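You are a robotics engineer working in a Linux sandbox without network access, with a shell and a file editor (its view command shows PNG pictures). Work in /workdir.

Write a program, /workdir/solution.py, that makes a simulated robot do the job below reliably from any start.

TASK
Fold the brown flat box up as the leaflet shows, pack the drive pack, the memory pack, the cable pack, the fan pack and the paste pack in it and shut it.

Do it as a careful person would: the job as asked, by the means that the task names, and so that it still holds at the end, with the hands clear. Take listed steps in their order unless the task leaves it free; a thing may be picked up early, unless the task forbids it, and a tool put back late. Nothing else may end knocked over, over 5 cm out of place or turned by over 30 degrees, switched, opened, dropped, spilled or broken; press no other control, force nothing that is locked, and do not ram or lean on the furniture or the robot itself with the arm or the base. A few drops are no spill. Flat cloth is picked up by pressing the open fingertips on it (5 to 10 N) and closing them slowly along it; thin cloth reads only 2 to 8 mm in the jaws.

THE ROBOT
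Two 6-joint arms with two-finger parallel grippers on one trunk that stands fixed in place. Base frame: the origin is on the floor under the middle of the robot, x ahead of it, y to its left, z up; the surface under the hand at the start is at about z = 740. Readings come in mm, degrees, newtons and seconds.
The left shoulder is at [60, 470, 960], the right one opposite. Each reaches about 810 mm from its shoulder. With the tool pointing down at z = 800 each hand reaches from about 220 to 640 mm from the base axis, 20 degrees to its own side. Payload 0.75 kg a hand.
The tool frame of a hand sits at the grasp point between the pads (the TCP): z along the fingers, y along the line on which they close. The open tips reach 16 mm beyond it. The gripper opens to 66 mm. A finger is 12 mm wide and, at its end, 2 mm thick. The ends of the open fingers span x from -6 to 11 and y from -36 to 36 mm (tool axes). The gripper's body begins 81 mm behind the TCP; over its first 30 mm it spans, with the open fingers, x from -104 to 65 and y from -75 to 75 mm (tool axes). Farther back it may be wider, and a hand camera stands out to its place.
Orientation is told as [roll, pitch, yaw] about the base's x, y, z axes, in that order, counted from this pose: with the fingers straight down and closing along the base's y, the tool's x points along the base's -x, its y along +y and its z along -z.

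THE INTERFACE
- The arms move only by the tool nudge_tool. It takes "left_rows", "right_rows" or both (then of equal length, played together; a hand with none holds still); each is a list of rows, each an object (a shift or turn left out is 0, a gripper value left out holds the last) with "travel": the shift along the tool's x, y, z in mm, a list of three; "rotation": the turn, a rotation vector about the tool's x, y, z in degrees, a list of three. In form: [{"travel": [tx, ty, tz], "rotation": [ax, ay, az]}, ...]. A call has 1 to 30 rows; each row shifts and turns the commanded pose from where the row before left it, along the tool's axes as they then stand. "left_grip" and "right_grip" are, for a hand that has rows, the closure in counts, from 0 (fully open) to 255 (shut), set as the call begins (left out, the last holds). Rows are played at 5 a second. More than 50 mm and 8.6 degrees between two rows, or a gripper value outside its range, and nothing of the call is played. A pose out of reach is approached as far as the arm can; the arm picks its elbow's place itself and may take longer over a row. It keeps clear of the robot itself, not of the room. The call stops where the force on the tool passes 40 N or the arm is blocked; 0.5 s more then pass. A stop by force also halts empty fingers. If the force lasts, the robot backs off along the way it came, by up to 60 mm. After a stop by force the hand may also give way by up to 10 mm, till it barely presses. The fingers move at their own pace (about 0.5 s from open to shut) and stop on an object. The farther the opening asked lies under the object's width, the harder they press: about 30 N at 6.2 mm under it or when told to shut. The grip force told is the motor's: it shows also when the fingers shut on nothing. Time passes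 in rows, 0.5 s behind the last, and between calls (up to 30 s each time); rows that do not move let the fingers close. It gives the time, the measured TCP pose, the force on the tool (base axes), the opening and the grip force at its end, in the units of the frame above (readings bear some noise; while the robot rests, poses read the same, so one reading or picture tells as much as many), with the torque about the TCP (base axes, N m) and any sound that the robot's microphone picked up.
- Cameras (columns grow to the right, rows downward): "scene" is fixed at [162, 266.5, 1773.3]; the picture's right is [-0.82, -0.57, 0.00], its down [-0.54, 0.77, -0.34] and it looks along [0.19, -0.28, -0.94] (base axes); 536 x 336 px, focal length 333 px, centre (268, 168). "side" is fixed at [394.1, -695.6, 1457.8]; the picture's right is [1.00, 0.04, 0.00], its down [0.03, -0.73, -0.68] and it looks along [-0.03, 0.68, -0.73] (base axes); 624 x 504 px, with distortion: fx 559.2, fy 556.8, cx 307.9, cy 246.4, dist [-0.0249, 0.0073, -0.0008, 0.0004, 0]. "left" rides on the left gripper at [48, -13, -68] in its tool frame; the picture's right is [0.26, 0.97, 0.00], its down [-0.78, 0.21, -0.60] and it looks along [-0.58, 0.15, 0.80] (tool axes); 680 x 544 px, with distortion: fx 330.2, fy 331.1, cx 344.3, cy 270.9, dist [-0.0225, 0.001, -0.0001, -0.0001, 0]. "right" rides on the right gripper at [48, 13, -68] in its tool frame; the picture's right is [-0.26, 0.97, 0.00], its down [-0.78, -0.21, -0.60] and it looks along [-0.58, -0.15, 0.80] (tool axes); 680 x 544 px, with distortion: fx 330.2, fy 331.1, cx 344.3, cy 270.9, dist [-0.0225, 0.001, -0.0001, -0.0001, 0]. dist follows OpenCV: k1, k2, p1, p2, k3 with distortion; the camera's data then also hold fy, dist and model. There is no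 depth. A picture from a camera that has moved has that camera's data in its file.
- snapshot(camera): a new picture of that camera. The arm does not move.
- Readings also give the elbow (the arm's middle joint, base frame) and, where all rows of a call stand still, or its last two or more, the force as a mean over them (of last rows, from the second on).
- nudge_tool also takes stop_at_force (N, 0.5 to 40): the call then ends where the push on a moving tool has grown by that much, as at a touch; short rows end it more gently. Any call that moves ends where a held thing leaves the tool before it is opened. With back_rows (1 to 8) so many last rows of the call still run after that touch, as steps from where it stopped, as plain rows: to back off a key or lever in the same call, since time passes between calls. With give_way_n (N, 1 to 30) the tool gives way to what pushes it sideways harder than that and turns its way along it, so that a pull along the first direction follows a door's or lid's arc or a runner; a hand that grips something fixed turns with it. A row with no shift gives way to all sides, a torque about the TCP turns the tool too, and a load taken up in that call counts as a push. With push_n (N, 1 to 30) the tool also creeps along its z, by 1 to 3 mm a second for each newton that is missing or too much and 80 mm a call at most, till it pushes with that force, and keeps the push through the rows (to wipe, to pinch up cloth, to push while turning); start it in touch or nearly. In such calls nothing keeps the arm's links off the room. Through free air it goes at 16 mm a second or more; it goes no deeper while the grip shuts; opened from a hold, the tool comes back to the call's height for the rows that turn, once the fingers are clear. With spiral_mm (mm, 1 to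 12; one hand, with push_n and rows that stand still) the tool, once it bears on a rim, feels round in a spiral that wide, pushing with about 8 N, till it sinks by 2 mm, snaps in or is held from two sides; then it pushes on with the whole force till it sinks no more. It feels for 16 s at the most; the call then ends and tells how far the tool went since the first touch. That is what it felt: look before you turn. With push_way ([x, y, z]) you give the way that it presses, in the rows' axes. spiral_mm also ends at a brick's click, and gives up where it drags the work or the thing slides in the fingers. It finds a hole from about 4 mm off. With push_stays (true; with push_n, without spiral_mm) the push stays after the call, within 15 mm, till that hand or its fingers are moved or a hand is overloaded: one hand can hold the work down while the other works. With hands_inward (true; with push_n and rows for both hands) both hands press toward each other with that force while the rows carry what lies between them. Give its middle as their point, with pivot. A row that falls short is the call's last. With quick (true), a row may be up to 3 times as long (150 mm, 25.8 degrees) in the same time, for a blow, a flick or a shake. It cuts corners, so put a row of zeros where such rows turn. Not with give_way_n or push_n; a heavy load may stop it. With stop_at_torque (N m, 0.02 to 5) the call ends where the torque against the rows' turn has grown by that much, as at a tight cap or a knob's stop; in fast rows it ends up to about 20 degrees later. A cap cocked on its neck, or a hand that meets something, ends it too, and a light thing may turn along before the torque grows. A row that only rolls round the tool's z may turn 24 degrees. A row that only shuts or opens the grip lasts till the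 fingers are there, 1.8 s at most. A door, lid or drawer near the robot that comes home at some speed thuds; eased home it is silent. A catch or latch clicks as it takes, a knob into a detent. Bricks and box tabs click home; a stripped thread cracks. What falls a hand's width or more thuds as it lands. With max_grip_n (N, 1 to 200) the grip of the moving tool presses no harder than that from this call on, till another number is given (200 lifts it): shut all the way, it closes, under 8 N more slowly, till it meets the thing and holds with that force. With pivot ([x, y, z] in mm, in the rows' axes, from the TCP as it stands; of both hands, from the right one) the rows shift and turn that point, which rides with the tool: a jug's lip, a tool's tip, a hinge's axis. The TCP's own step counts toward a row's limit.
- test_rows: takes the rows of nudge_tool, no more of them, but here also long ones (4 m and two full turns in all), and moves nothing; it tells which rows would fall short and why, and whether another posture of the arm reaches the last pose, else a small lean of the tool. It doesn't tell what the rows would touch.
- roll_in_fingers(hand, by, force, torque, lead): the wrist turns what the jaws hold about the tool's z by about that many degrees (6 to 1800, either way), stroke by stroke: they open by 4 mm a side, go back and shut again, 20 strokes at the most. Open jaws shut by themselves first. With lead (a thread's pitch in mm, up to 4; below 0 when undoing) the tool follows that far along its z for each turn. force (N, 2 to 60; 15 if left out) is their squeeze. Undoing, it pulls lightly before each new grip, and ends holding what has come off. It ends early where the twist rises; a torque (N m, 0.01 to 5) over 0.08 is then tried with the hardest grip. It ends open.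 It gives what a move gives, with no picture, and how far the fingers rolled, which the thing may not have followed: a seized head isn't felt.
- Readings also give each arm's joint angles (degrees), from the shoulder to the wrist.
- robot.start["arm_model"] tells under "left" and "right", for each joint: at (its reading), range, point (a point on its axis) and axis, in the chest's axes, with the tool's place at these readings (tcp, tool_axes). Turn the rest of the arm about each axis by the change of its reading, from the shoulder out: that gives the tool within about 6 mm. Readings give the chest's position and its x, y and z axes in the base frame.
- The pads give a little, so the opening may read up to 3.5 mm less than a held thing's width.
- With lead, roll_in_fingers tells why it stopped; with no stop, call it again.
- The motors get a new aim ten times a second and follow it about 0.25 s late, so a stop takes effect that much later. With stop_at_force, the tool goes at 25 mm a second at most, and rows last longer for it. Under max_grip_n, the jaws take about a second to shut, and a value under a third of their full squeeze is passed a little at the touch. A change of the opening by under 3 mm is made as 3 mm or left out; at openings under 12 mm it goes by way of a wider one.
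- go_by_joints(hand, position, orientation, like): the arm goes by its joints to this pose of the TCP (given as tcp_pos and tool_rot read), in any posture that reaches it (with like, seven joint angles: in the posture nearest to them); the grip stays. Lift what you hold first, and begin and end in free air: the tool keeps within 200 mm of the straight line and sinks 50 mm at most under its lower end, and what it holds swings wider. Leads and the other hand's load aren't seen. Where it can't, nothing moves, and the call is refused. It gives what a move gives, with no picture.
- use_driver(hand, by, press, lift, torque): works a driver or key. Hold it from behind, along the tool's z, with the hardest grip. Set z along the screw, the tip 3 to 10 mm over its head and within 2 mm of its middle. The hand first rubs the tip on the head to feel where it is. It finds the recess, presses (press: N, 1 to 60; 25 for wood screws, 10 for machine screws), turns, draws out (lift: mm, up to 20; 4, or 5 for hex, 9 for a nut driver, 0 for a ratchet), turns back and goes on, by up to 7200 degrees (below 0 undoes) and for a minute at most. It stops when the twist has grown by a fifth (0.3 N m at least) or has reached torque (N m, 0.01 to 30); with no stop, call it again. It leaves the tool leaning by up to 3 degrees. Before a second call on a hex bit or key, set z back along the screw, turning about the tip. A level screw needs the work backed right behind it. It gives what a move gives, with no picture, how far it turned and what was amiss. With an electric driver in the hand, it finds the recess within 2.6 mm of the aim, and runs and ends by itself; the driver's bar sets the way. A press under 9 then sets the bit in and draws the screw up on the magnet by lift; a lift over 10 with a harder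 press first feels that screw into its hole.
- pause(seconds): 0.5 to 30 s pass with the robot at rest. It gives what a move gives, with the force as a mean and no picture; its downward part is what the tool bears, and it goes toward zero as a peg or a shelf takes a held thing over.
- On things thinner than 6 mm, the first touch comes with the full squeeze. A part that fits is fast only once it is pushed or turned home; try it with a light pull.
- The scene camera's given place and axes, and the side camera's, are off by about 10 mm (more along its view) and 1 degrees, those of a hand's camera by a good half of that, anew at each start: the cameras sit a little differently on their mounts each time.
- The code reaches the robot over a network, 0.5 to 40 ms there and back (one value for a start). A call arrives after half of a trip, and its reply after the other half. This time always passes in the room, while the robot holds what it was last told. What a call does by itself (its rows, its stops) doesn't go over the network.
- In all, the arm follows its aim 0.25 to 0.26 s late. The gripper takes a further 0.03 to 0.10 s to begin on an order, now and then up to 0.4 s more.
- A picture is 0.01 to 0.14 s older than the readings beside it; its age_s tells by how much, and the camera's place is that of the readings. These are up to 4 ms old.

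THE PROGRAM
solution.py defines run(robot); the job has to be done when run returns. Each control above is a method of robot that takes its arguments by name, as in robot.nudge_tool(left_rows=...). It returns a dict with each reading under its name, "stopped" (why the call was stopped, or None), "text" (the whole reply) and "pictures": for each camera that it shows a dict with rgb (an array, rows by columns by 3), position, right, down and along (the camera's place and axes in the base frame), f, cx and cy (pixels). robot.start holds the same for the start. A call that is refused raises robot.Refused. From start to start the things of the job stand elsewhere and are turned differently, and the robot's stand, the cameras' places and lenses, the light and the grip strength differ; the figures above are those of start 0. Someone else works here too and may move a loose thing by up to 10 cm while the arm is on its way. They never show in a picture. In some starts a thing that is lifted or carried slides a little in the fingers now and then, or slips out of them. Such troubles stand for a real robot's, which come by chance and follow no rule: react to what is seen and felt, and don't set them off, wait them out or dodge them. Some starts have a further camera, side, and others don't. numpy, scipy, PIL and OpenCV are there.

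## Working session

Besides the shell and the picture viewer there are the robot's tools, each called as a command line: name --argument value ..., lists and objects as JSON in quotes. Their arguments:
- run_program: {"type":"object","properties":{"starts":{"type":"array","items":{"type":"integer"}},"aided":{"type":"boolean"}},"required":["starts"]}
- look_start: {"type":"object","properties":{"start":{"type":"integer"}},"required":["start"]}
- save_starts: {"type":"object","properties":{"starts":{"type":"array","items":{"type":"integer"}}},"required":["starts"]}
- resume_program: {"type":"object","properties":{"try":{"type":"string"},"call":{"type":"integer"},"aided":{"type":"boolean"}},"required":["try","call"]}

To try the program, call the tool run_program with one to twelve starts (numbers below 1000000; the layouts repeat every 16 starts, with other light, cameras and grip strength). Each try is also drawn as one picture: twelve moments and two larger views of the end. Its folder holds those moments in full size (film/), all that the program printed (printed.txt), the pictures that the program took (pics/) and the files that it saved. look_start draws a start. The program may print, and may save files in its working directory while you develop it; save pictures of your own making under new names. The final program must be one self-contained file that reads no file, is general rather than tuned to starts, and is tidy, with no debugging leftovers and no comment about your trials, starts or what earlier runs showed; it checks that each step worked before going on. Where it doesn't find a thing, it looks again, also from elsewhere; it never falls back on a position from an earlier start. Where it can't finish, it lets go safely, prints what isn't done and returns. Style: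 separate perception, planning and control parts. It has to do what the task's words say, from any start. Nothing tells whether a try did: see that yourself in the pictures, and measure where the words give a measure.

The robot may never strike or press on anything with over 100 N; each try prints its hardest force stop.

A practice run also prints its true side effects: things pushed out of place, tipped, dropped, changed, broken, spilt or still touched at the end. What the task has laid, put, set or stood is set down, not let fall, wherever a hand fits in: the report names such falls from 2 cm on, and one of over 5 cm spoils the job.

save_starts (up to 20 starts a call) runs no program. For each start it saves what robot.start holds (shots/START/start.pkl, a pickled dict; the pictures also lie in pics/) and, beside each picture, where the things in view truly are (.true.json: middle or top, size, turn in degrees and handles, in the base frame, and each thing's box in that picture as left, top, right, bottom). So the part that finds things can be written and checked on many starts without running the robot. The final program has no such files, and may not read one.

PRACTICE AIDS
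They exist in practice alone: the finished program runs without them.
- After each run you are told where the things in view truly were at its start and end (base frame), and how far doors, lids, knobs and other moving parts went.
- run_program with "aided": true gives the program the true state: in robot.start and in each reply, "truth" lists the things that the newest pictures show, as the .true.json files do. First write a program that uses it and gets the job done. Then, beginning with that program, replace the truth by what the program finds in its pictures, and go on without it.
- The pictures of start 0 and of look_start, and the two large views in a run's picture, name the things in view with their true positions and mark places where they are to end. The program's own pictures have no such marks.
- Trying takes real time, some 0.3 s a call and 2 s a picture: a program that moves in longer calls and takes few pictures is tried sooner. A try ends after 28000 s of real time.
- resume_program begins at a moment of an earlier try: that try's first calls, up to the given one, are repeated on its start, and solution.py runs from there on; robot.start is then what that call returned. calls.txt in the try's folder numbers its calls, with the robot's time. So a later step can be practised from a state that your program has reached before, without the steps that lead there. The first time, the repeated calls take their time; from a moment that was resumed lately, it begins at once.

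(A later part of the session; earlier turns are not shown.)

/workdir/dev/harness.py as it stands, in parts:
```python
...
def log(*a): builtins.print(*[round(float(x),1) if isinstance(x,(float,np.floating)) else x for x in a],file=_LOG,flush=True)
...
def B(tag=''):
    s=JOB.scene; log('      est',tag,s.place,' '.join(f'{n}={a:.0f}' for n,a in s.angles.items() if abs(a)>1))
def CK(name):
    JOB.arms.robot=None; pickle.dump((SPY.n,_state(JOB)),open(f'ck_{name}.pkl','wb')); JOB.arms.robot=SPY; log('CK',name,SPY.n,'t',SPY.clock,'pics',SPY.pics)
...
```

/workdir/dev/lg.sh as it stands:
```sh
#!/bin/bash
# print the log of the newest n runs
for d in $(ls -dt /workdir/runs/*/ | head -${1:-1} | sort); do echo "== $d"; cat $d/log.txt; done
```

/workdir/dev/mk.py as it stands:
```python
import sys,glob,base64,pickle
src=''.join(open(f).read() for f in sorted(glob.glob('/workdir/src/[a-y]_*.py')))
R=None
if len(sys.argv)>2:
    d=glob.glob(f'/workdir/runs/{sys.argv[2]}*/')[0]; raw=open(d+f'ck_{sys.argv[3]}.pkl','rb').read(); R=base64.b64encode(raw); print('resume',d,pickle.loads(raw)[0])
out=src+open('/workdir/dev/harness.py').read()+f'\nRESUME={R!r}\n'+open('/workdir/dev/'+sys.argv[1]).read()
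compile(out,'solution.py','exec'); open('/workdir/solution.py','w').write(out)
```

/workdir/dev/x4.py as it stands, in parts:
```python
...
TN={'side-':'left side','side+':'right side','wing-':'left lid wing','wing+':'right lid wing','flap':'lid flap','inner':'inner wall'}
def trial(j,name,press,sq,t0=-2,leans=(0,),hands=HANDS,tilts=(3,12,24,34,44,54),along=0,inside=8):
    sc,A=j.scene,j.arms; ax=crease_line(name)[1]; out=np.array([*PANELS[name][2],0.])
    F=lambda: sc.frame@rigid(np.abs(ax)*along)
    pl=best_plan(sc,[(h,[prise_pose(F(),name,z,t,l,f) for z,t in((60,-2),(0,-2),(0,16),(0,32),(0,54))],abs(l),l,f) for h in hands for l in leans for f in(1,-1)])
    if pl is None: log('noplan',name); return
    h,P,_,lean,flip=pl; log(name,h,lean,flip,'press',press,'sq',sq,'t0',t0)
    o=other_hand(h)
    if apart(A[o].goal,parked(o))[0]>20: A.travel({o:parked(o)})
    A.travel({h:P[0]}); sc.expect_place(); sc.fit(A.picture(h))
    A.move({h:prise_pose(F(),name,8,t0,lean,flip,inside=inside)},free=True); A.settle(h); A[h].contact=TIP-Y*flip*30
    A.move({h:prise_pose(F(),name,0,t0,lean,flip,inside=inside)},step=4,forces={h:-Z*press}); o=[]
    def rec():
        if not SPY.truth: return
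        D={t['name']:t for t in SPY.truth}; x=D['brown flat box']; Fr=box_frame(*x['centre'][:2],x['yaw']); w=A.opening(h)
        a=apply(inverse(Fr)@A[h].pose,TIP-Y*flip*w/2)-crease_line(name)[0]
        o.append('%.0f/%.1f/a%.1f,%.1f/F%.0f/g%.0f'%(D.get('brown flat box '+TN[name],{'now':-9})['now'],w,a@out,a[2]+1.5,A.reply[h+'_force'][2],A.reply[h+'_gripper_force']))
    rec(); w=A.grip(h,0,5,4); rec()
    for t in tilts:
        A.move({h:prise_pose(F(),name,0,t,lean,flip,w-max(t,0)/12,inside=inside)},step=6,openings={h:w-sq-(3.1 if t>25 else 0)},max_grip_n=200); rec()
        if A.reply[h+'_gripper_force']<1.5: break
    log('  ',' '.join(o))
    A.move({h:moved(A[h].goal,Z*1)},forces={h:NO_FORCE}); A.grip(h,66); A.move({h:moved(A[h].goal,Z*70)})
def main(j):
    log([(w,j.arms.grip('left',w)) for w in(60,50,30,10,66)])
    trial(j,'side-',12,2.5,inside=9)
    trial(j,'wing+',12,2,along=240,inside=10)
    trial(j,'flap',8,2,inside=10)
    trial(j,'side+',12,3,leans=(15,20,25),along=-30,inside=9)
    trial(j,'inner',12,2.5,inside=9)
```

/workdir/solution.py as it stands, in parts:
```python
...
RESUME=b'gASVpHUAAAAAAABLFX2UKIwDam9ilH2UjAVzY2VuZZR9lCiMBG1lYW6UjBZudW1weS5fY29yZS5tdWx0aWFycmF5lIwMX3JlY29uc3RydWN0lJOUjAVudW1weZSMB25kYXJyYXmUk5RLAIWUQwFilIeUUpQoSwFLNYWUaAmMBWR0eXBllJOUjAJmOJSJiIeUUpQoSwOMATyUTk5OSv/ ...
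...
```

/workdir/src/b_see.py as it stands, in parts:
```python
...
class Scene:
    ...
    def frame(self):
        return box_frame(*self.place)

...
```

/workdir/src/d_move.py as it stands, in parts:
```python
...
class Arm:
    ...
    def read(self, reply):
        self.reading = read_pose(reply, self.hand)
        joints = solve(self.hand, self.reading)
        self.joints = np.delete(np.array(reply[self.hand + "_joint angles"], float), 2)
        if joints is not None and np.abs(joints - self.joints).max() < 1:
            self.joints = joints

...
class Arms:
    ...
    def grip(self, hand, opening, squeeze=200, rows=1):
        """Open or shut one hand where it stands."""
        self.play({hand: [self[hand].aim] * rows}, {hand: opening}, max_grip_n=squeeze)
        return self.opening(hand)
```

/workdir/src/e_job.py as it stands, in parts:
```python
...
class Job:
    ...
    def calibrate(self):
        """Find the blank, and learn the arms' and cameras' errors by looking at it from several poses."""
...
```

```bash
cd /workdir/dev; python3 - <<'E'
s=open('x4.py').read()
s=s.replace("along=0,inside=8):","along=0,inside=8,cap=200):").replace("max_grip_n=200","max_grip_n=cap")
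s=s[:s.index('def main')]+'''def main(j):
    trial(j,'side-',12,4.5,inside=9)
    trial(j,'wing+',12,8,along=240,inside=8,cap=15)
    trial(j,'flap',12,6,inside=10)
    trial(j,'side+',14,5,leans=(15,20,25),along=-30,inside=9)
    trial(j,'inner',12,8,inside=9,cap=15)
'''
open('x4.py','w').write(s)
E
python3 mk.py x4.py 013 cal
```

```text
resume /workdir/runs/013_start5/ 21
```

resume_program --try "013_start5" --call 21 --aided true

```text
start 5: the program ran to its end; ended at 145 s after 73 calls; force stops 0; side effects: none; picture: runs/018_start5/film.png
truly, at the start (base frame, mm): brown flat box middle [406.0, -84.0, 741.0], turned 2.0 degrees; drive pack middle [571.0, 293.0, 748.0], turned -98.0 degrees; brown flat box inside top [406.0, -83.0, 743.0], turned 2.0 degrees; memory pack middle [321.0, 487.0, 748.0], turned -166.0 degrees; cable pack middle [466.0, -355.0, 749.0], turned 71.0 degrees; fan pack middle [361.0, -370.0, 749.0], turned 34.0 degrees; paste pack middle [540.0, 454.0, 749.0], turned -137.0 degrees; brown flat box left side middle [278.0, -89.0, 741.0], turned to 0.0 degrees (shut 90.0, open 0.0); brown flat box back wall middle [402.0, 29.0, 741.0], turned to -0.0 degrees (shut 90.0, open 0.0); brown flat box left back ear middle [274.0, 23.0, 741.0], turned to 0.0 degrees (shut 90.0, open 0.0); brown flat box front wall middle [411.0, -198.0, 741.0], turned to -0.0 degrees (shut 90.0, open 0.0); brown flat box left front ear middle [283.0, -202.0, 741.0], turned to -0.0 degrees (shut 90.0, open 0.0); brown flat box wall top middle [412.0, -227.0, 741.0], turned to -0.0 degrees (shut 90.0, open 0.0); brown flat box left lid wing middle [280.0, 136.0, 741.0], turned to 0.0 degrees (shut 90.0, open 0.0); brown flat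 box lid middle [398.0, 137.0, 741.0], turned to 0.0 degrees (shut 90.0, open 0.0); brown flat box inner wall middle [413.0, -257.0, 741.0], turned to -0.0 degrees (shut 90.0, open 0.0)
truly, at the end (base frame, mm): brown flat box middle [417.0, -84.0, 742.0], turned 2.0 degrees; drive pack middle [571.0, 293.0, 748.0], turned -98.0 degrees; brown flat box inside top [417.0, -83.0, 743.0], turned 2.0 degrees; memory pack middle [321.0, 487.0, 748.0], turned -166.0 degrees; cable pack middle [466.0, -355.0, 749.0], turned 71.0 degrees; fan pack middle [361.0, -370.0, 749.0], turned 34.0 degrees; paste pack middle [540.0, 454.0, 749.0], turned -137.0 degrees; brown flat box inner wall middle [423.0, -256.0, 750.0], turned to 18.1 degrees (shut 90.0, open 0.0); brown flat box wall top middle [422.0, -228.0, 742.0], turned to 0.0 degrees (shut 90.0, open 0.0); brown flat box front wall middle [421.0, -198.0, 742.0], turned to -0.0 degrees (shut 90.0, open 0.0); brown flat box left front ear middle [293.0, -202.0, 742.0], turned to 0.0 degrees (shut 90.0, open 0.0); brown flat box right front ear middle [549.0, -192.0, 744.0], turned to 0.0 degrees (shut 90.0, open 0.0); brown flat box left side middle [289.0, -89.0, 742.0], turned to 0.2 degrees (shut 90.0, open 0.0); brown flat box right side middle [545.0, -80.0, 744.0], turned to 5.0 degrees (shut 90.0, open 0.0); brown flat box back wall middle [412.0, 29.0, 741.0], turned to 0.0 degrees (shut 90.0, open 0.0); brown flat box left back ear middle [285.0, 23.0, 742.0], turned to 0.0 degrees (shut 90.0, open 0.0)
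truly, parts that move: brown flat box left side turns from 90 (shut) to 0 (open) degrees: 0 at the start, 0 to 15.8 on the way, 0.2 at the end; brown flat box back wall turns from 90 (shut) to 0 (open) degrees: -0 at the start, -0.1 to -0 on the way, 0 at the end; brown flat box left back ear turns from 90 (shut) to 0 (open) degrees: 0 at the start, 0 to 0 on the way, 0 at the end; brown flat box front wall turns from 90 (shut) to 0 (open) degrees: -0 at the start, -0.1 to -0 on the way, -0 at the end; brown flat box left front ear turns from 90 (shut) to 0 (open) degrees: -0 at the start, -0 to -0 on the way, 0 at the end; brown flat box wall top turns from 90 (shut) to 0 (open) degrees: -0 at the start, -0.2 to 13.6 on the way, 0 at the end; brown flat box left lid wing turns from 90 (shut) to 0 (open) degrees: 0 at the start, 0 to 0.1 on the way, 0.1 at the end; brown flat box lid turns from 90 (shut) to 0 (open) degrees: 0 at the start, -0.1 to 0 on the way, 0 at the end
```

```bash
/workdir/dev/lg.sh
```

```text
== /workdir/runs/018_start5/
side- right 0 -1 press 12 sq 4.5 t0 -2
   0/66.0/a-6.1,2.1/F17/g0 0/58.8/a-5.1,2.0/F14/g5 6/58.4/a-5.3,2.0/F18/g12 16/57.0/a-4.9,2.3/F18/g8 0/53.0/a-3.6,2.7/F18/g0
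wing+ left 0 1 press 12 sq 8 t0 -2
   0/66.0/a-7.5,1.1/F20/g0 0/60.0/a-7.6,1.3/F21/g3 0/52.0/a-6.8,1.7/F11/g0
flap left 0 -1 press 12 sq 6 t0 -2
   0/65.4/a-4.6,1.3/F21/g0 0/49.2/a-4.0,1.5/F15/g7 6/46.2/a-1.4,1.6/F20/g10 16/45.8/a-1.3,1.8/F20/g9 28/45.4/a-1.9,2.0/F20/g7 6/38.4/a3.5,2.4/F18/g0
side+ right 15 -1 press 14 sq 5 t0 -2
   0/65.0/a-11.0,1.9/F21/g0 0/62.8/a-10.2,1.9/F21/g3 6/60.2/a-8.6,1.9/F14/g7 16/59.6/a-8.6,2.5/F13/g6 5/57.0/a-8.9,2.8/F13/g0
inner right 0 1 press 12 sq 8 t0 -2
   -0/65.4/a-9.3,1.3/F17/g0 -0/59.6/a-9.8,1.3/F15/g7 3/57.2/a-6.6,1.5/F18/g15 8/55.4/a-5.3,1.3/F17/g10 14/54.8/a-5.1,1.8/F18/g8 26/53.0/a-4.3,2.4/F17/g14 40/52.0/a-4.1,2.3/F20/g11 18/45.8/a-1.3,2.4/F17/g0
```

```bash
cd /workdir/dev; python3 - <<'E'
s=open('x4.py').read()
s=s.replace("cap=200):","cap=200,bias=0):").replace("max_grip_n=cap)","max_grip_n=cap,forces={h:-Z*press-sc.frame[:3,:3]@out*bias})").replace("w=A.grip(h,0,5,4)","w=A.grip(h,0,8,4)").replace("(3,12,24,34,44,54)","(8,26,40,54)")
s=s.replace("leans=(0,)","leans=range(-20,21,5)").replace("'%.0f/%.1f/a%.1f,%.1f/F%.0f/g%.0f'","'%.0f/%.0f/a%.0f/F%.0f/g%.0f'").replace("a@out,a[2]+1.5,","a@out,")
s=s.replace("log(name,h,lean,flip,'press',press,'sq',sq,'t0',t0)","tag=f'{name} {h[0]} {lean}'").replace("log('  ',' '.join(o))","log(tag,' '.join(o))")
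s=s[:s.index('def main')]+'''def main(j):
    if RESUME is None: j.calibrate(); B(); CK('cal')
    for n,al,i in(('side-',0,9),('wing+',240,10),('flap',0,10),('side+',-30,9),('inner',0,9),('wing-',240,10)):
        trial(j,n,18,8,-2.5,along=al,inside=i,cap=12,bias=5)
'''
open('x4.py','w').write(s)
E
python3 mk.py x4.py
```

```text
(no output)
```

run_program --starts '[5,10,7]' --aided true

```text
start 5: the program ran to its end; ended at 177 s after 106 calls; force stops 0; side effects: flat box lid is still touched; picture: runs/019_start5/film.png
truly, at the start (base frame, mm): brown flat box middle [406.0, -84.0, 741.0], turned 2.0 degrees; drive pack middle [571.0, 293.0, 748.0], turned -98.0 degrees; brown flat box inside top [406.0, -83.0, 743.0], turned 2.0 degrees; memory pack middle [321.0, 487.0, 748.0], turned -166.0 degrees; cable pack middle [466.0, -355.0, 749.0], turned 71.0 degrees; fan pack middle [361.0, -370.0, 749.0], turned 34.0 degrees; paste pack middle [540.0, 454.0, 749.0], turned -137.0 degrees; brown flat box left side middle [278.0, -89.0, 741.0], turned to 0.0 degrees (shut 90.0, open 0.0); brown flat box back wall middle [402.0, 29.0, 741.0], turned to -0.0 degrees (shut 90.0, open 0.0); brown flat box left back ear middle [274.0, 23.0, 741.0], turned to 0.0 degrees (shut 90.0, open 0.0); brown flat box front wall middle [411.0, -198.0, 741.0], turned to -0.0 degrees (shut 90.0, open 0.0); brown flat box left front ear middle [283.0, -202.0, 741.0], turned to -0.0 degrees (shut 90.0, open 0.0); brown flat box wall top middle [412.0, -227.0, 741.0], turned to -0.0 degrees (shut 90.0, open 0.0); brown flat box left lid wing middle [280.0, 136.0, 741.0], turned to 0.0 degrees (shut 90.0, open 0.0); brown flat box lid middle [398.0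, 137.0, 741.0], turned to 0.0 degrees (shut 90.0, open 0.0); brown flat box inner wall middle [413.0, -257.0, 741.0], turned to -0.0 degrees (shut 90.0, open 0.0)
truly, at the end (base frame, mm): brown flat box middle [425.0, -75.0, 775.0], turned 2.0 degrees; drive pack middle [571.0, 293.0, 748.0], turned -98.0 degrees; brown flat box inside top [425.0, -73.0, 777.0], turned 2.0 degrees; memory pack middle [321.0, 487.0, 748.0], turned -166.0 degrees; cable pack middle [466.0, -355.0, 749.0], turned 71.0 degrees; fan pack middle [361.0, -370.0, 749.0], turned 34.0 degrees; paste pack middle [540.0, 454.0, 749.0], turned -137.0 degrees; brown flat box left lid wing middle [303.0, 143.0, 813.0], turned to 32.1 degrees (shut 90.0, open 0.0); brown flat box lid middle [417.0, 145.0, 799.0], turned to -5.7 degrees (shut 90.0, open 0.0); brown flat box lid flap middle [413.0, 245.0, 812.0], turned to 29.2 degrees (shut 90.0, open 0.0); brown flat box left back ear middle [293.0, 31.0, 798.0], turned to 0.0 degrees (shut 90.0, open 0.0); brown flat box back wall middle [421.0, 37.0, 794.0], turned to -3.0 degrees (shut 90.0, open 0.0); brown flat box right lid wing middle [534.0, 153.0, 796.0], turned to 0.1 degrees (shut 90.0, open 0.0); brown flat box left side middle [297.0, -80.0, 779.0], turned to 0.1 degrees (shut 90.0, open 0.0); brown flat box right back ear middle [549.0, 41.0, 792.0], turned to 0.0 degrees (shut 90.0, open 0.0); brown flat box left front ear middle [301.0, -190.0, 759.0], turned to 0.0 degrees (shut 90.0, open 0.0)
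truly, parts that move: brown flat box left side turns from 90 (shut) to 0 (open) degrees: 0 at the start, 0 to 11.9 on the way, 0.1 at the end; brown flat box back wall turns from 90 (shut) to 0 (open) degrees: -0 at the start, -3 to -0 on the way, -3 at the end; brown flat box left back ear turns from 90 (shut) to 0 (open) degrees: 0 at the start, 0 to 0 on the way, 0 at the end; brown flat box front wall turns from 90 (shut) to 0 (open) degrees: -0 at the start, -0.1 to 0.1 on the way, -0.1 at the end; brown flat box left front ear turns from 90 (shut) to 0 (open) degrees: -0 at the start, -0 to -0 on the way, 0 at the end; brown flat box wall top turns from 90 (shut) to 0 (open) degrees: -0 at the start, -0 to 14.7 on the way, -0 at the end; brown flat box left lid wing turns from 90 (shut) to 0 (open) degrees: 0 at the start, 0 to 69 on the way, 32.1 at the end; brown flat box lid turns from 90 (shut) to 0 (open) degrees: 0 at the start, -5.7 to 0.1 on the way, -5.7 at the end

start 10: the program ran to its end; ended at 119 s after 75 calls; force stops 0; side effects: flat box front is still touched; flat box roll is still touched; picture: runs/019_start10/film.png
truly, at the start (base frame, mm): brown flat box middle [450.0, -73.0, 741.0], turned -13.0 degrees; drive pack middle [549.0, 376.0, 748.0], turned -85.0 degrees; brown flat box inside top [450.0, -71.0, 743.0], turned -13.0 degrees; memory pack middle [345.0, 483.0, 748.0], turned 148.0 degrees; cable pack middle [417.0, -312.0, 749.0], turned -65.0 degrees; fan pack middle [313.0, -335.0, 749.0], turned 57.0 degrees; paste pack middle [476.0, 483.0, 749.0], turned -65.0 degrees; brown flat box left front ear middle [300.0, -154.0, 741.0], turned to -0.0 degrees (shut 90.0, open 0.0); brown flat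 box left side middle [325.0, -44.0, 741.0], turned to 0.0 degrees (shut 90.0, open 0.0); brown flat box left lid wing middle [384.0, 172.0, 741.0], turned to 0.0 degrees (shut 90.0, open 0.0); brown flat box left back ear middle [350.0, 65.0, 741.0], turned to 0.0 degrees (shut 90.0, open 0.0); brown flat box front wall middle [425.0, -183.0, 741.0], turned to -0.0 degrees (shut 90.0, open 0.0); brown flat box wall top middle [418.0, -212.0, 741.0], turned to -0.0 degrees (shut 90.0, open 0.0); brown flat box lid middle [498.0, 143.0, 741.0], turned to 0.0 degrees (shut 90.0, open 0.0); brown flat box inner wall middle [412.0, -241.0, 741.0], turned to -0.0 degrees (shut 90.0, open 0.0); brown flat box back wall middle [475.0, 38.0, 741.0], turned to -0.0 degrees (shut 90.0, open 0.0)
truly, at the end (base frame, mm): brown flat box middle [460.0, -61.0, 781.0], turned -14.0 degrees; drive pack middle [549.0, 376.0, 748.0], turned -85.0 degrees; brown flat box inside top [460.0, -59.0, 783.0], turned -14.0 degrees; memory pack middle [345.0, 483.0, 748.0], turned 148.0 degrees; cable pack middle [417.0, -312.0, 749.0], turned -65.0 degrees; fan pack middle [313.0, -335.0, 749.0], turned 57.0 degrees; paste pack middle [476.0, 483.0, 749.0], turned -65.0 degrees; brown flat box inner wall middle [418.0, -222.0, 818.0], turned to 24.1 degrees (shut 90.0, open 0.0); brown flat box wall top middle [424.0, -198.0, 803.0], turned to 0.3 degrees (shut 90.0, open 0.0); brown flat box front wall middle [432.0, -170.0, 799.0], turned to 0.1 degrees (shut 90.0, open 0.0); brown flat box left front ear middle [308.0, -138.0, 795.0], turned to 0.0 degrees (shut 90.0, open 0.0); brown flat box right front ear middle [556.0, -200.0, 802.0], turned to 0.0 degrees (shut 90.0, open 0.0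); brown flat box left side middle [336.0, -30.0, 778.0], turned to 0.1 degrees (shut 90.0, open 0.0); brown flat box right side middle [584.0, -93.0, 785.0], turned to 0.1 degrees (shut 90.0, open 0.0); brown flat box back wall middle [488.0, 47.0, 765.0], turned to 1.8 degrees (shut 90.0, open 0.0); brown flat box left back ear middle [364.0, 78.0, 761.0], turned to 0.4 degrees (shut 90.0, open 0.0)
truly, parts that move: brown flat box left front ear turns from 90 (shut) to 0 (open) degrees: -0 at the start, -0 to -0 on the way, 0 at the end; brown flat box left side turns from 90 (shut) to 0 (open) degrees: 0 at the start, 0 to 10.8 on the way, 0.1 at the end; brown flat box left lid wing turns from 90 (shut) to 0 (open) degrees: 0 at the start, 0 to 0 on the way, 0 at the end; brown flat box left back ear turns from 90 (shut) to 0 (open) degrees: 0 at the start, 0 to 0.4 on the way, 0.4 at the end; brown flat box front wall turns from 90 (shut) to 0 (open) degrees: -0 at the start, -0.1 to 0.1 on the way, 0.1 at the end; brown flat box wall top turns from 90 (shut) to 0 (open) degrees: -0 at the start, -0 to 14.5 on the way, 0.3 at the end; brown flat box lid turns from 90 (shut) to 0 (open) degrees: 0 at the start, 0 to 0 on the way, 0 at the end; brown flat box inner wall turns from 90 (shut) to 0 (open) degrees: -0 at the start, -0 to 54.4 on the way, 24.1 at the end

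start 7: the program ran to its end; ended at 154 s after 93 calls; force stops 0; side effects: none; picture: runs/019_start7/film.png
truly, at the start (base frame, mm): brown flat box middle [439.0, -99.0, 741.0], turned 3.0 degrees; drive pack middle [583.0, 351.0, 748.0], turned -17.0 degrees; brown flat box inside top [439.0, -97.0, 743.0], turned 3.0 degrees; memory pack middle [423.0, 327.0, 748.0], turned -133.0 degrees; cable pack middle [607.0, -329.0, 749.0], turned -16.0 degrees; fan pack middle [461.0, -379.0, 749.0], turned -83.0 degrees; paste pack middle [405.0, 466.0, 749.0], turned 15.0 degrees; brown flat box lid middle [428.0, 122.0, 741.0], turned to 0.0 degrees (shut 90.0, open 0.0); brown flat box left lid wing middle [311.0, 120.0, 741.0], turned to 0.0 degrees (shut 90.0, open 0.0); brown flat box lid flap middle [423.0, 225.0, 741.0], turned to 0.0 degrees (shut 90.0, open 0.0); brown flat box back wall middle [434.0, 14.0, 741.0], turned to -0.0 degrees (shut 90.0, open 0.0); brown flat box right lid wing middle [546.0, 131.0, 741.0], turned to 0.0 degrees (shut 90.0, open 0.0); brown flat box left back ear middle [306.0, 7.0, 741.0], turned to 0.0 degrees (shut 90.0, open 0.0); brown flat box front wall middle [445.0, -212.0, 741.0], turned to -0.0 degrees (shut 90.0, open 0.0); brown flat box left front ear middle [317.0, -218.0, 741.0], turned to -0.0 degrees (shut 90.0, open 0.0); brown flat box wall top middle [446.0, -242.0, 741.0], turned to -0.0 degrees (shut 90.0, open 0.0)
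truly, at the end (base frame, mm): brown flat box middle [473.0, -107.0, 742.0], turned -2.0 degrees; drive pack middle [583.0, 351.0, 748.0], turned -17.0 degrees; brown flat box inside top [473.0, -105.0, 743.0], turned -2.0 degrees; memory pack middle [423.0, 327.0, 748.0], turned -133.0 degrees; cable pack middle [607.0, -329.0, 749.0], turned -16.0 degrees; fan pack middle [461.0, -379.0, 749.0], turned -83.0 degrees; paste pack middle [405.0, 466.0, 749.0], turned 15.0 degrees; brown flat box left lid wing middle [363.0, 122.0, 741.0], turned to 0.0 degrees (shut 90.0, open 0.0); brown flat box left back ear middle [351.0, 10.0, 752.0], turned to -0.9 degrees (shut 90.0, open 0.0); brown flat box lid middle [481.0, 115.0, 741.0], turned to -0.0 degrees (shut 90.0, open 0.0); brown flat box lid flap middle [484.0, 216.0, 751.0], turned to 26.7 degrees (shut 90.0, open 0.0); brown flat box back wall middle [477.0, 7.0, 741.0], turned to 0.1 degrees (shut 90.0, open 0.0); brown flat box left side middle [347.0, -102.0, 752.0], turned to 23.8 degrees (shut 90.0, open 0.0); brown flat box right lid wing middle [598.0, 114.0, 742.0], turned to 0.4 degrees (shut 90.0, open 0.0); brown flat box left front ear middle [344.0, -215.0, 752.0], turned to -0.8 degrees (shut 90.0, open 0.0); brown flat box inner wall middle [467.0, -276.0, 753.0], turned to 25.7 degrees (shut 90.0, open 0.0)
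truly, parts that move: brown flat box lid turns from 90 (shut) to 0 (open) degrees: 0 at the start, 0 to 0 on the way, -0 at the end; brown flat box left lid wing turns from 90 (shut) to 0 (open) degrees: 0 at the start, 0 to 0.3 on the way, 0 at the end; brown flat box lid flap turns from 90 (shut) to 0 (open) degrees: 0 at the start, 0 to 59.1 on the way, 26.7 at the end; brown flat box back wall turns from 90 (shut) to 0 (open) degrees: -0 at the start, -0 to 0.3 on the way, 0.1 at the end; brown flat box right lid wing turns from 90 (shut) to 0 (open) degrees: 0 at the start, 0 to 0.4 on the way, 0.4 at the end; brown flat box left back ear turns from 90 (shut) to 0 (open) degrees: 0 at the start, -0.9 to 0 on the way, -0.9 at the end; brown flat box front wall turns from 90 (shut) to 0 (open) degrees: -0 at the start, -0.3 to 0.2 on the way, -0.3 at the end; brown flat box left front ear turns from 90 (shut) to 0 (open) degrees: -0 at the start, -0.8 to -0 on the way, -0.8 at the end
```

```bash
/workdir/dev/lg.sh 3 | grep -v ^cal
```

```text
== /workdir/runs/019_start10/
      est  [451.  -69.9 346.9] 
CK cal 21 t 25.8 pics 13
side- r -15 0/66/a-5/F25/g0 0/58/a-5/F25/g6 11/56/a-5/F25/g10 0/46/a-4/F21/g0
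noplan wing+
flap l -15 0/66/a-5/F26/g0 0/59/a-4/F26/g5 0/52/a-3/F26/g0
side+ r 20 0/65/a-8/F30/g0 0/60/a-7/F23/g7 10/58/a-5/F21/g10 0/49/a-5/F21/g0
inner r 10 0/65/a-9/F28/g0 -0/57/a-8/F22/g9 6/57/a-9/F26/g10 16/56/a-9/F25/g9 35/54/a-9/F29/g9 54/52/a-8/F28/g9
noplan wing-
== /workdir/runs/019_start5/
      est  [405.7 -83.4   2.2] 
CK cal 21 t 26.4 pics 13
side- r 0 0/66/a-4/F21/g0 -0/57/a-4/F20/g8 12/57/a-3/F21/g10 0/47/a-2/F20/g0
wing+ l 0 0/65/a-14/F26/g0 0/64/a-14/F23/g5 0/54/a-14/F21/g0
flap l 0 0/65/a-5/F26/g0 0/50/a-5/F21/g9 13/50/a-6/F27/g10 33/48/a-5/F27/g9 49/47/a-6/F29/g9 64/44/a-5/F28/g10
  !! 59 ['stopped in row 2 (left hand): the held thing left the tool; the commanded pose is now the measured one']
side+ r 15 0/66/a-9/F29/g0 -0/60/a-8/F26/g6 10/58/a-7/F16/g10 0/49/a-7/F17/g0
inner r 0 0/65/a-7/F24/g0 -0/57/a-7/F24/g9 6/57/a-7/F25/g10 16/56/a-7/F25/g10 34/54/a-6/F28/g9 55/51/a-4/F26/g9
  !! 88 ['stopped in row 2 (right hand): the held thing left the tool; the commanded pose is now the measured one']
wing- l 0 0/66/a-11/F23/g0 0/55/a-7/F20/g9 13/54/a-7/F23/g9 36/52/a-7/F24/g10 52/50/a-8/F27/g9 69/47/a-8/F27/g9
  !! 104 ['stopped in row 2 (left hand): the held thing left the tool; the commanded pose is now the measured one']
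== /workdir/runs/019_start7/
      est  [ 438.3 -104.2    2. ] 
CK cal 21 t 25.2 pics 13
side- r -10 0/65/a-4/F26/g0 0/58/a-3/F22/g10 11/57/a-3/F28/g10 31/56/a-3/F28/g10 46/54/a-3/F28/g8 56/49/a2/F28/g10
wing+ l -15 0/65/a-10/F25/g0 0/62/a-9/F24/g6 0/56/a-10/F13/g0
flap l -10 0/66/a-10/F29/g0 0/48/a-10/F23/g9 12/48/a-10/F23/g10 32/47/a-11/F26/g9 47/45/a-11/F29/g9 59/44/a-9/F29/g10
noplan side+
inner r 5 0/66/a-1/F26/g0 0/58/a-1/F23/g5 6/57/a-1/F26/g10 17/56/a-2/F29/g9 35/54/a-1/F30/g9 57/52/a-1/F28/g10
wing- l 0 -0/65/a24/F27/g0 -0/19/a24/F21/g5 -0/10/a23/F25/g0
```

```bash
cd /workdir; ls . dev src runs; cat src/a_geom.py
```

```text
.:
__pycache__
dev
pics
runs
shots
solution.py
src
start0
t1.py
t2.py
t3.py
t4.py
t5.py
t6.py
t7.py
v

dev:
calfit.pkl
calfit.py
calmodel.py
cam.py
dry.py
dyn.py
e1.py
e2.py
e3.py
e4.py
e5.py
e6.py
e7.py
e8.py
fing.py
fing2.py
fl.pkl
harness.py
kin.py
last.sh
lg.sh
lib0.py
mk.py
mk.sh
mont.py
mos.py
pl.py
t_cal.py
x1.py
x2.py
x3.py
x4.py
xc.py

runs:
002_start0
003_start0
004_start0
005_start0
006_start9
007_start9
008_start9
009_start9
010_start9
011_start10
011_start23
011_start5
012_start21
012_start9
013_start5
014_start5
015_start5
016_start5
017_start5
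018_start5
019_start10
019_start5
019_start7

src:
a_geom.py
b_see.py
c_plan.py
d_move.py
e_job.py
"""Fold a flat mailer box, put five packs into it and shut it, with two soft arms.

Lengths are in mm and angles in degrees; poses are 4 x 4 matrices in the base frame.
"""
import itertools
import math

import cv2
import numpy as np
from scipy.ndimage import map_coordinates
from scipy.optimize import least_squares
from scipy.spatial.transform import Rotation

TABLE = 740.0
HANDS = ("left", "right")
X, Y, Z = np.eye(3)


class Failed(Exception):
    """A step could not be done."""


# ============================================================ geometry

def sin(angle):
    return math.sin(math.radians(angle))


def cos(angle):
    return math.cos(math.radians(angle))


def wrap(angle, period=360.0):
    return (angle + period / 2) % period - period / 2


def unit(vector):
    vector = np.asarray(vector, float)
    return vector / np.linalg.norm(vector, axis=-1, keepdims=True)


def rigid(position=(0, 0, 0), axes=None):
    pose = np.eye(4)
    pose[:3, 3] = position
    if axes is not None:
        pose[:3, :3] = axes
    return pose


def rotation(vector):
    """The matrix of a rotation vector given in degrees."""
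    return cv2.Rodrigues(np.radians(np.asarray(vector, float)))[0]


def rotation_vector(matrix):
    return np.degrees(Rotation.from_matrix(matrix).as_rotvec())


def turn(axis, angle, about=(0, 0, 0)):
    axes = rotation(unit(axis) * angle)
    return rigid(about - axes @ np.asarray(about, float), axes)


def nudged(pose, change):
    """The pose shifted and turned by a six-vector given in its own axes."""
    return pose @ rigid(change[:3], rotation(change[3:]))


def apply(pose, points):
    return np.asarray(points, float) @ pose[:3, :3].T + pose[:3, 3]


def inverse(pose):
    return rigid(-pose[:3, :3].T @ pose[:3, 3], pose[:3, :3].T)


def between(start, end, share):
    swing = rotation_vector(start[:3, :3].T @ end[:3, :3])
    return rigid(start[:3, 3] + share * (end[:3, 3] - start[:3, 3]), start[:3, :3] @ rotation(share * swing))


def apart(first, second):
    """Distance and angle between two poses."""
    swing = rotation_vector(first[:3, :3].T @ second[:3, :3])
    return np.linalg.norm(first[:3, 3] - second[:3, 3]), np.linalg.norm(swing)


def aligned(along, across):
    """Axes whose z is `along` and whose y lies toward `across`."""
    z = unit(along)
    y = unit(across - z * np.dot(across, z))
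    return np.column_stack([np.cross(y, z), y, z])


# ============================================================ the arms

SHOULDER = {"left": np.array([60.0, 470.0, 960.0]), "right": np.array([60.0, -470.0, 960.0])}
MIRROR = {"left": -1.0, "right": 1.0}
UPPER_ARM = np.array([60.0, 0.0, 300.0])
FOREARM = 300.0
WRIST_TO_TCP = 199.7
JOINT_RANGE = np.array([[-172, -101, 8, -170, 8, -170], [172, 68, 172, 170, 121, 170]], float)
JOINT_STIFFNESS = np.radians([75.0, 265.0, 227.0, 78.0, 80.0, 20.0])       # N m per degree
TOOL_AT_ZERO = np.diag([-1.0, 1.0, -1.0])
TIP = np.array([4.0, 0.0, 16.0])                  # between the fingertips, in the tool frame
WIDEST = 66.0


def forward(hand, joints):
    """The tool's pose, and each joint's axis with a point on it."""
    sign = MIRROR[hand]
    waist = rotation(Z * sign * joints[0])
    upper = waist @ rotation(Y * joints[1])
    fore = upper @ rotation(Y * joints[2])
    rolled = fore @ rotation(Z * sign * joints[3])
    tool = rolled @ rotation(Y * joints[4]) @ rotation(Z * sign * joints[5])
    elbow = SHOULDER[hand] + upper @ UPPER_ARM
    wrist = elbow + FOREARM * fore[:, 2]
    axes = np.array([sign * Z, waist[:, 1], waist[:, 1], sign * fore[:, 2], rolled[:, 1], sign * tool[:, 2]])
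    points = np.array([SHOULDER[hand], SHOULDER[hand], elbow, wrist, wrist, wrist])
    return rigid(wrist + WRIST_TO_TCP * tool[:, 2], tool), axes, points


def solve(hand, pose):
    """The joint angles that give this pose of the tool, or None where it is too far."""
    reach = pose[:3, 3] - WRIST_TO_TCP * pose[:3, 2] - SHOULDER[hand]
    span, upper = np.linalg.norm(reach), np.linalg.norm(UPPER_ARM)
    if not 20 < span < upper + FOREARM - 0.2:
        return None
    heading = math.degrees(math.atan2(reach[1], reach[0]))
    slope = math.degrees(math.acos(reach[2] / span))
    at_shoulder = math.acos((upper ** 2 + span ** 2 - FOREARM ** 2) / (2 * upper * span))
    at_wrist = math.acos((FOREARM ** 2 + span ** 2 - upper ** 2) / (2 * FOREARM * span))
    shoulder = slope - math.degrees(at_shoulder + math.atan2(UPPER_ARM[0], UPPER_ARM[2]))
    dip = slope + math.degrees(at_wrist)
    rest = (rotation(Z * heading) @ rotation(Y * dip)).T @ pose[:3, :3]
    first, pitch, last = np.degrees([math.atan2(rest[1, 2], rest[0, 2]), math.acos(np.clip(rest[2, 2], -1, 1)),
                                     math.atan2(rest[2, 1], -rest[2, 0])])
    sign = MIRROR[hand]
    return np.array([sign * heading, shoulder, dip - shoulder, sign * first, pitch, sign * last])


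def joint_load(hand, joints, force, point):
    """The joint torques (N m) with which the tool exerts this force at this point of its frame."""
    pose, axes, points = forward(hand, joints)
    return np.cross(axes, apply(pose, point) - points) @ force / 1000


def read_pose(reply, hand):
    axes = Rotation.from_euler("xyz", reply[hand + "_tool_rot"], degrees=True).as_matrix()
    return rigid(reply[hand + "_tcp_pos"], axes @ TOOL_AT_ZERO)


# ============================================================ the box
# Its frame lies under the middle of the floor: u runs across, v toward the lid, z up.
# Panels with a + or - in their name lie on that side of u.

CARD = 3.0
SIDE_U, WALL_V, EAR_V, WING_U = 101.5, 86.5, 83.0, 96.0
RIDGE_V, INNER_V, LID_V, FLAP_V = 140.0, 146.5, 140.0, 302.4
SIDE_HEIGHT, INNER_HEIGHT, FLAP_LENGTH = 52.0, 51.0, 43.6


def box_panels():
    """Each panel's parent, a point on its crease, the way it leads from there, and its flat outline."""
    def both_ways(half):
        return half + [(-u, v) for u, v in reversed(half)]

    panels = {
        "floor": (None, (0, 0), (0, 1), both_ways([(SIDE_U, -WALL_V), (SIDE_U, WALL_V)])),
        "front": ("floor", (0, -WALL_V), (0, -1), both_ways([(102, -RIDGE_V), (102, -WALL_V)])),
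        "ridge": ("front", (0, -RIDGE_V), (0, -1), both_ways([(98.5, -INNER_V), (98.5, -RIDGE_V)])),
        "inner": ("ridge", (0, -INNER_V), (0, -1), both_ways([(96.5, -198), (98.5, -INNER_V)])),
        "back": ("floor", (0, WALL_V), (0, 1), both_ways([(102, WALL_V), (102, LID_V)])),
        "lid": ("back", (0, LID_V), (0, 1), both_ways([(98, LID_V), (99, FLAP_V)])),
        "flap": ("lid", (0, FLAP_V), (0, 1), both_ways([(94, FLAP_V), (82, 346)])),
    }
    for mark, s in (("+", 1), ("-", -1)):
        def placed(outline, along=1):
            return [(s * u, along * v) for u, v in outline][::s * along]

        ear = [(104, EAR_V), (152.5, EAR_V), (152.5, 123), (143, 143), (104, 143)]
        wing = [(WING_U, 145), (108.5, 148), (122, 160), (142.5, 193), (142.5, 280), (WING_U, 298.5)]
        side = [(SIDE_U, -EAR_V), (153.5, -EAR_V), (153.5, EAR_V), (SIDE_U, EAR_V)]
        panels["side" + mark] = ("floor", (s * SIDE_U, 0), (s, 0), placed(side))
        panels["front ear" + mark] = ("side" + mark, (0, -EAR_V), (0, -1), placed(ear, -1))
        panels["back ear" + mark] = ("side" + mark, (0, EAR_V), (0, 1), placed(ear))
        panels["wing" + mark] = ("lid", (s * WING_U, 0), (s, 0), placed(wing))
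    return panels


PANELS = box_panels()
CREASES = list(PANELS)[1:]


def marked(name, sign):
    return name + ("+" if sign > 0 else "-")


def crease_line(name):
    """A point on a panel's crease and the axis about which it folds, as the blank lies flat."""
    _, point, way, _ = PANELS[name]
    return np.array([*point, CARD / 2]), np.cross([*way, 0], Z)


def fold(frame, angles):
    """For each panel the pose that carries it from its place in the flat blank to where it stands."""
    poses = {"floor": frame}
    for name in CREASES:
        point, axis = crease_line(name)
        poses[name] = poses[PANELS[name][0]] @ turn(axis, angles[name], point)
    return poses


def box_frame(x, y, yaw):
    return rigid((x, y, TABLE), rotation(Z * yaw))


def slab(name):
    """The corners of a panel, lower face first."""
    return np.array([(u, v, z) for z in (0, CARD) for u, v in PANELS[name][3]], float)


SLABS = {name: slab(name) for name in PANELS}
```

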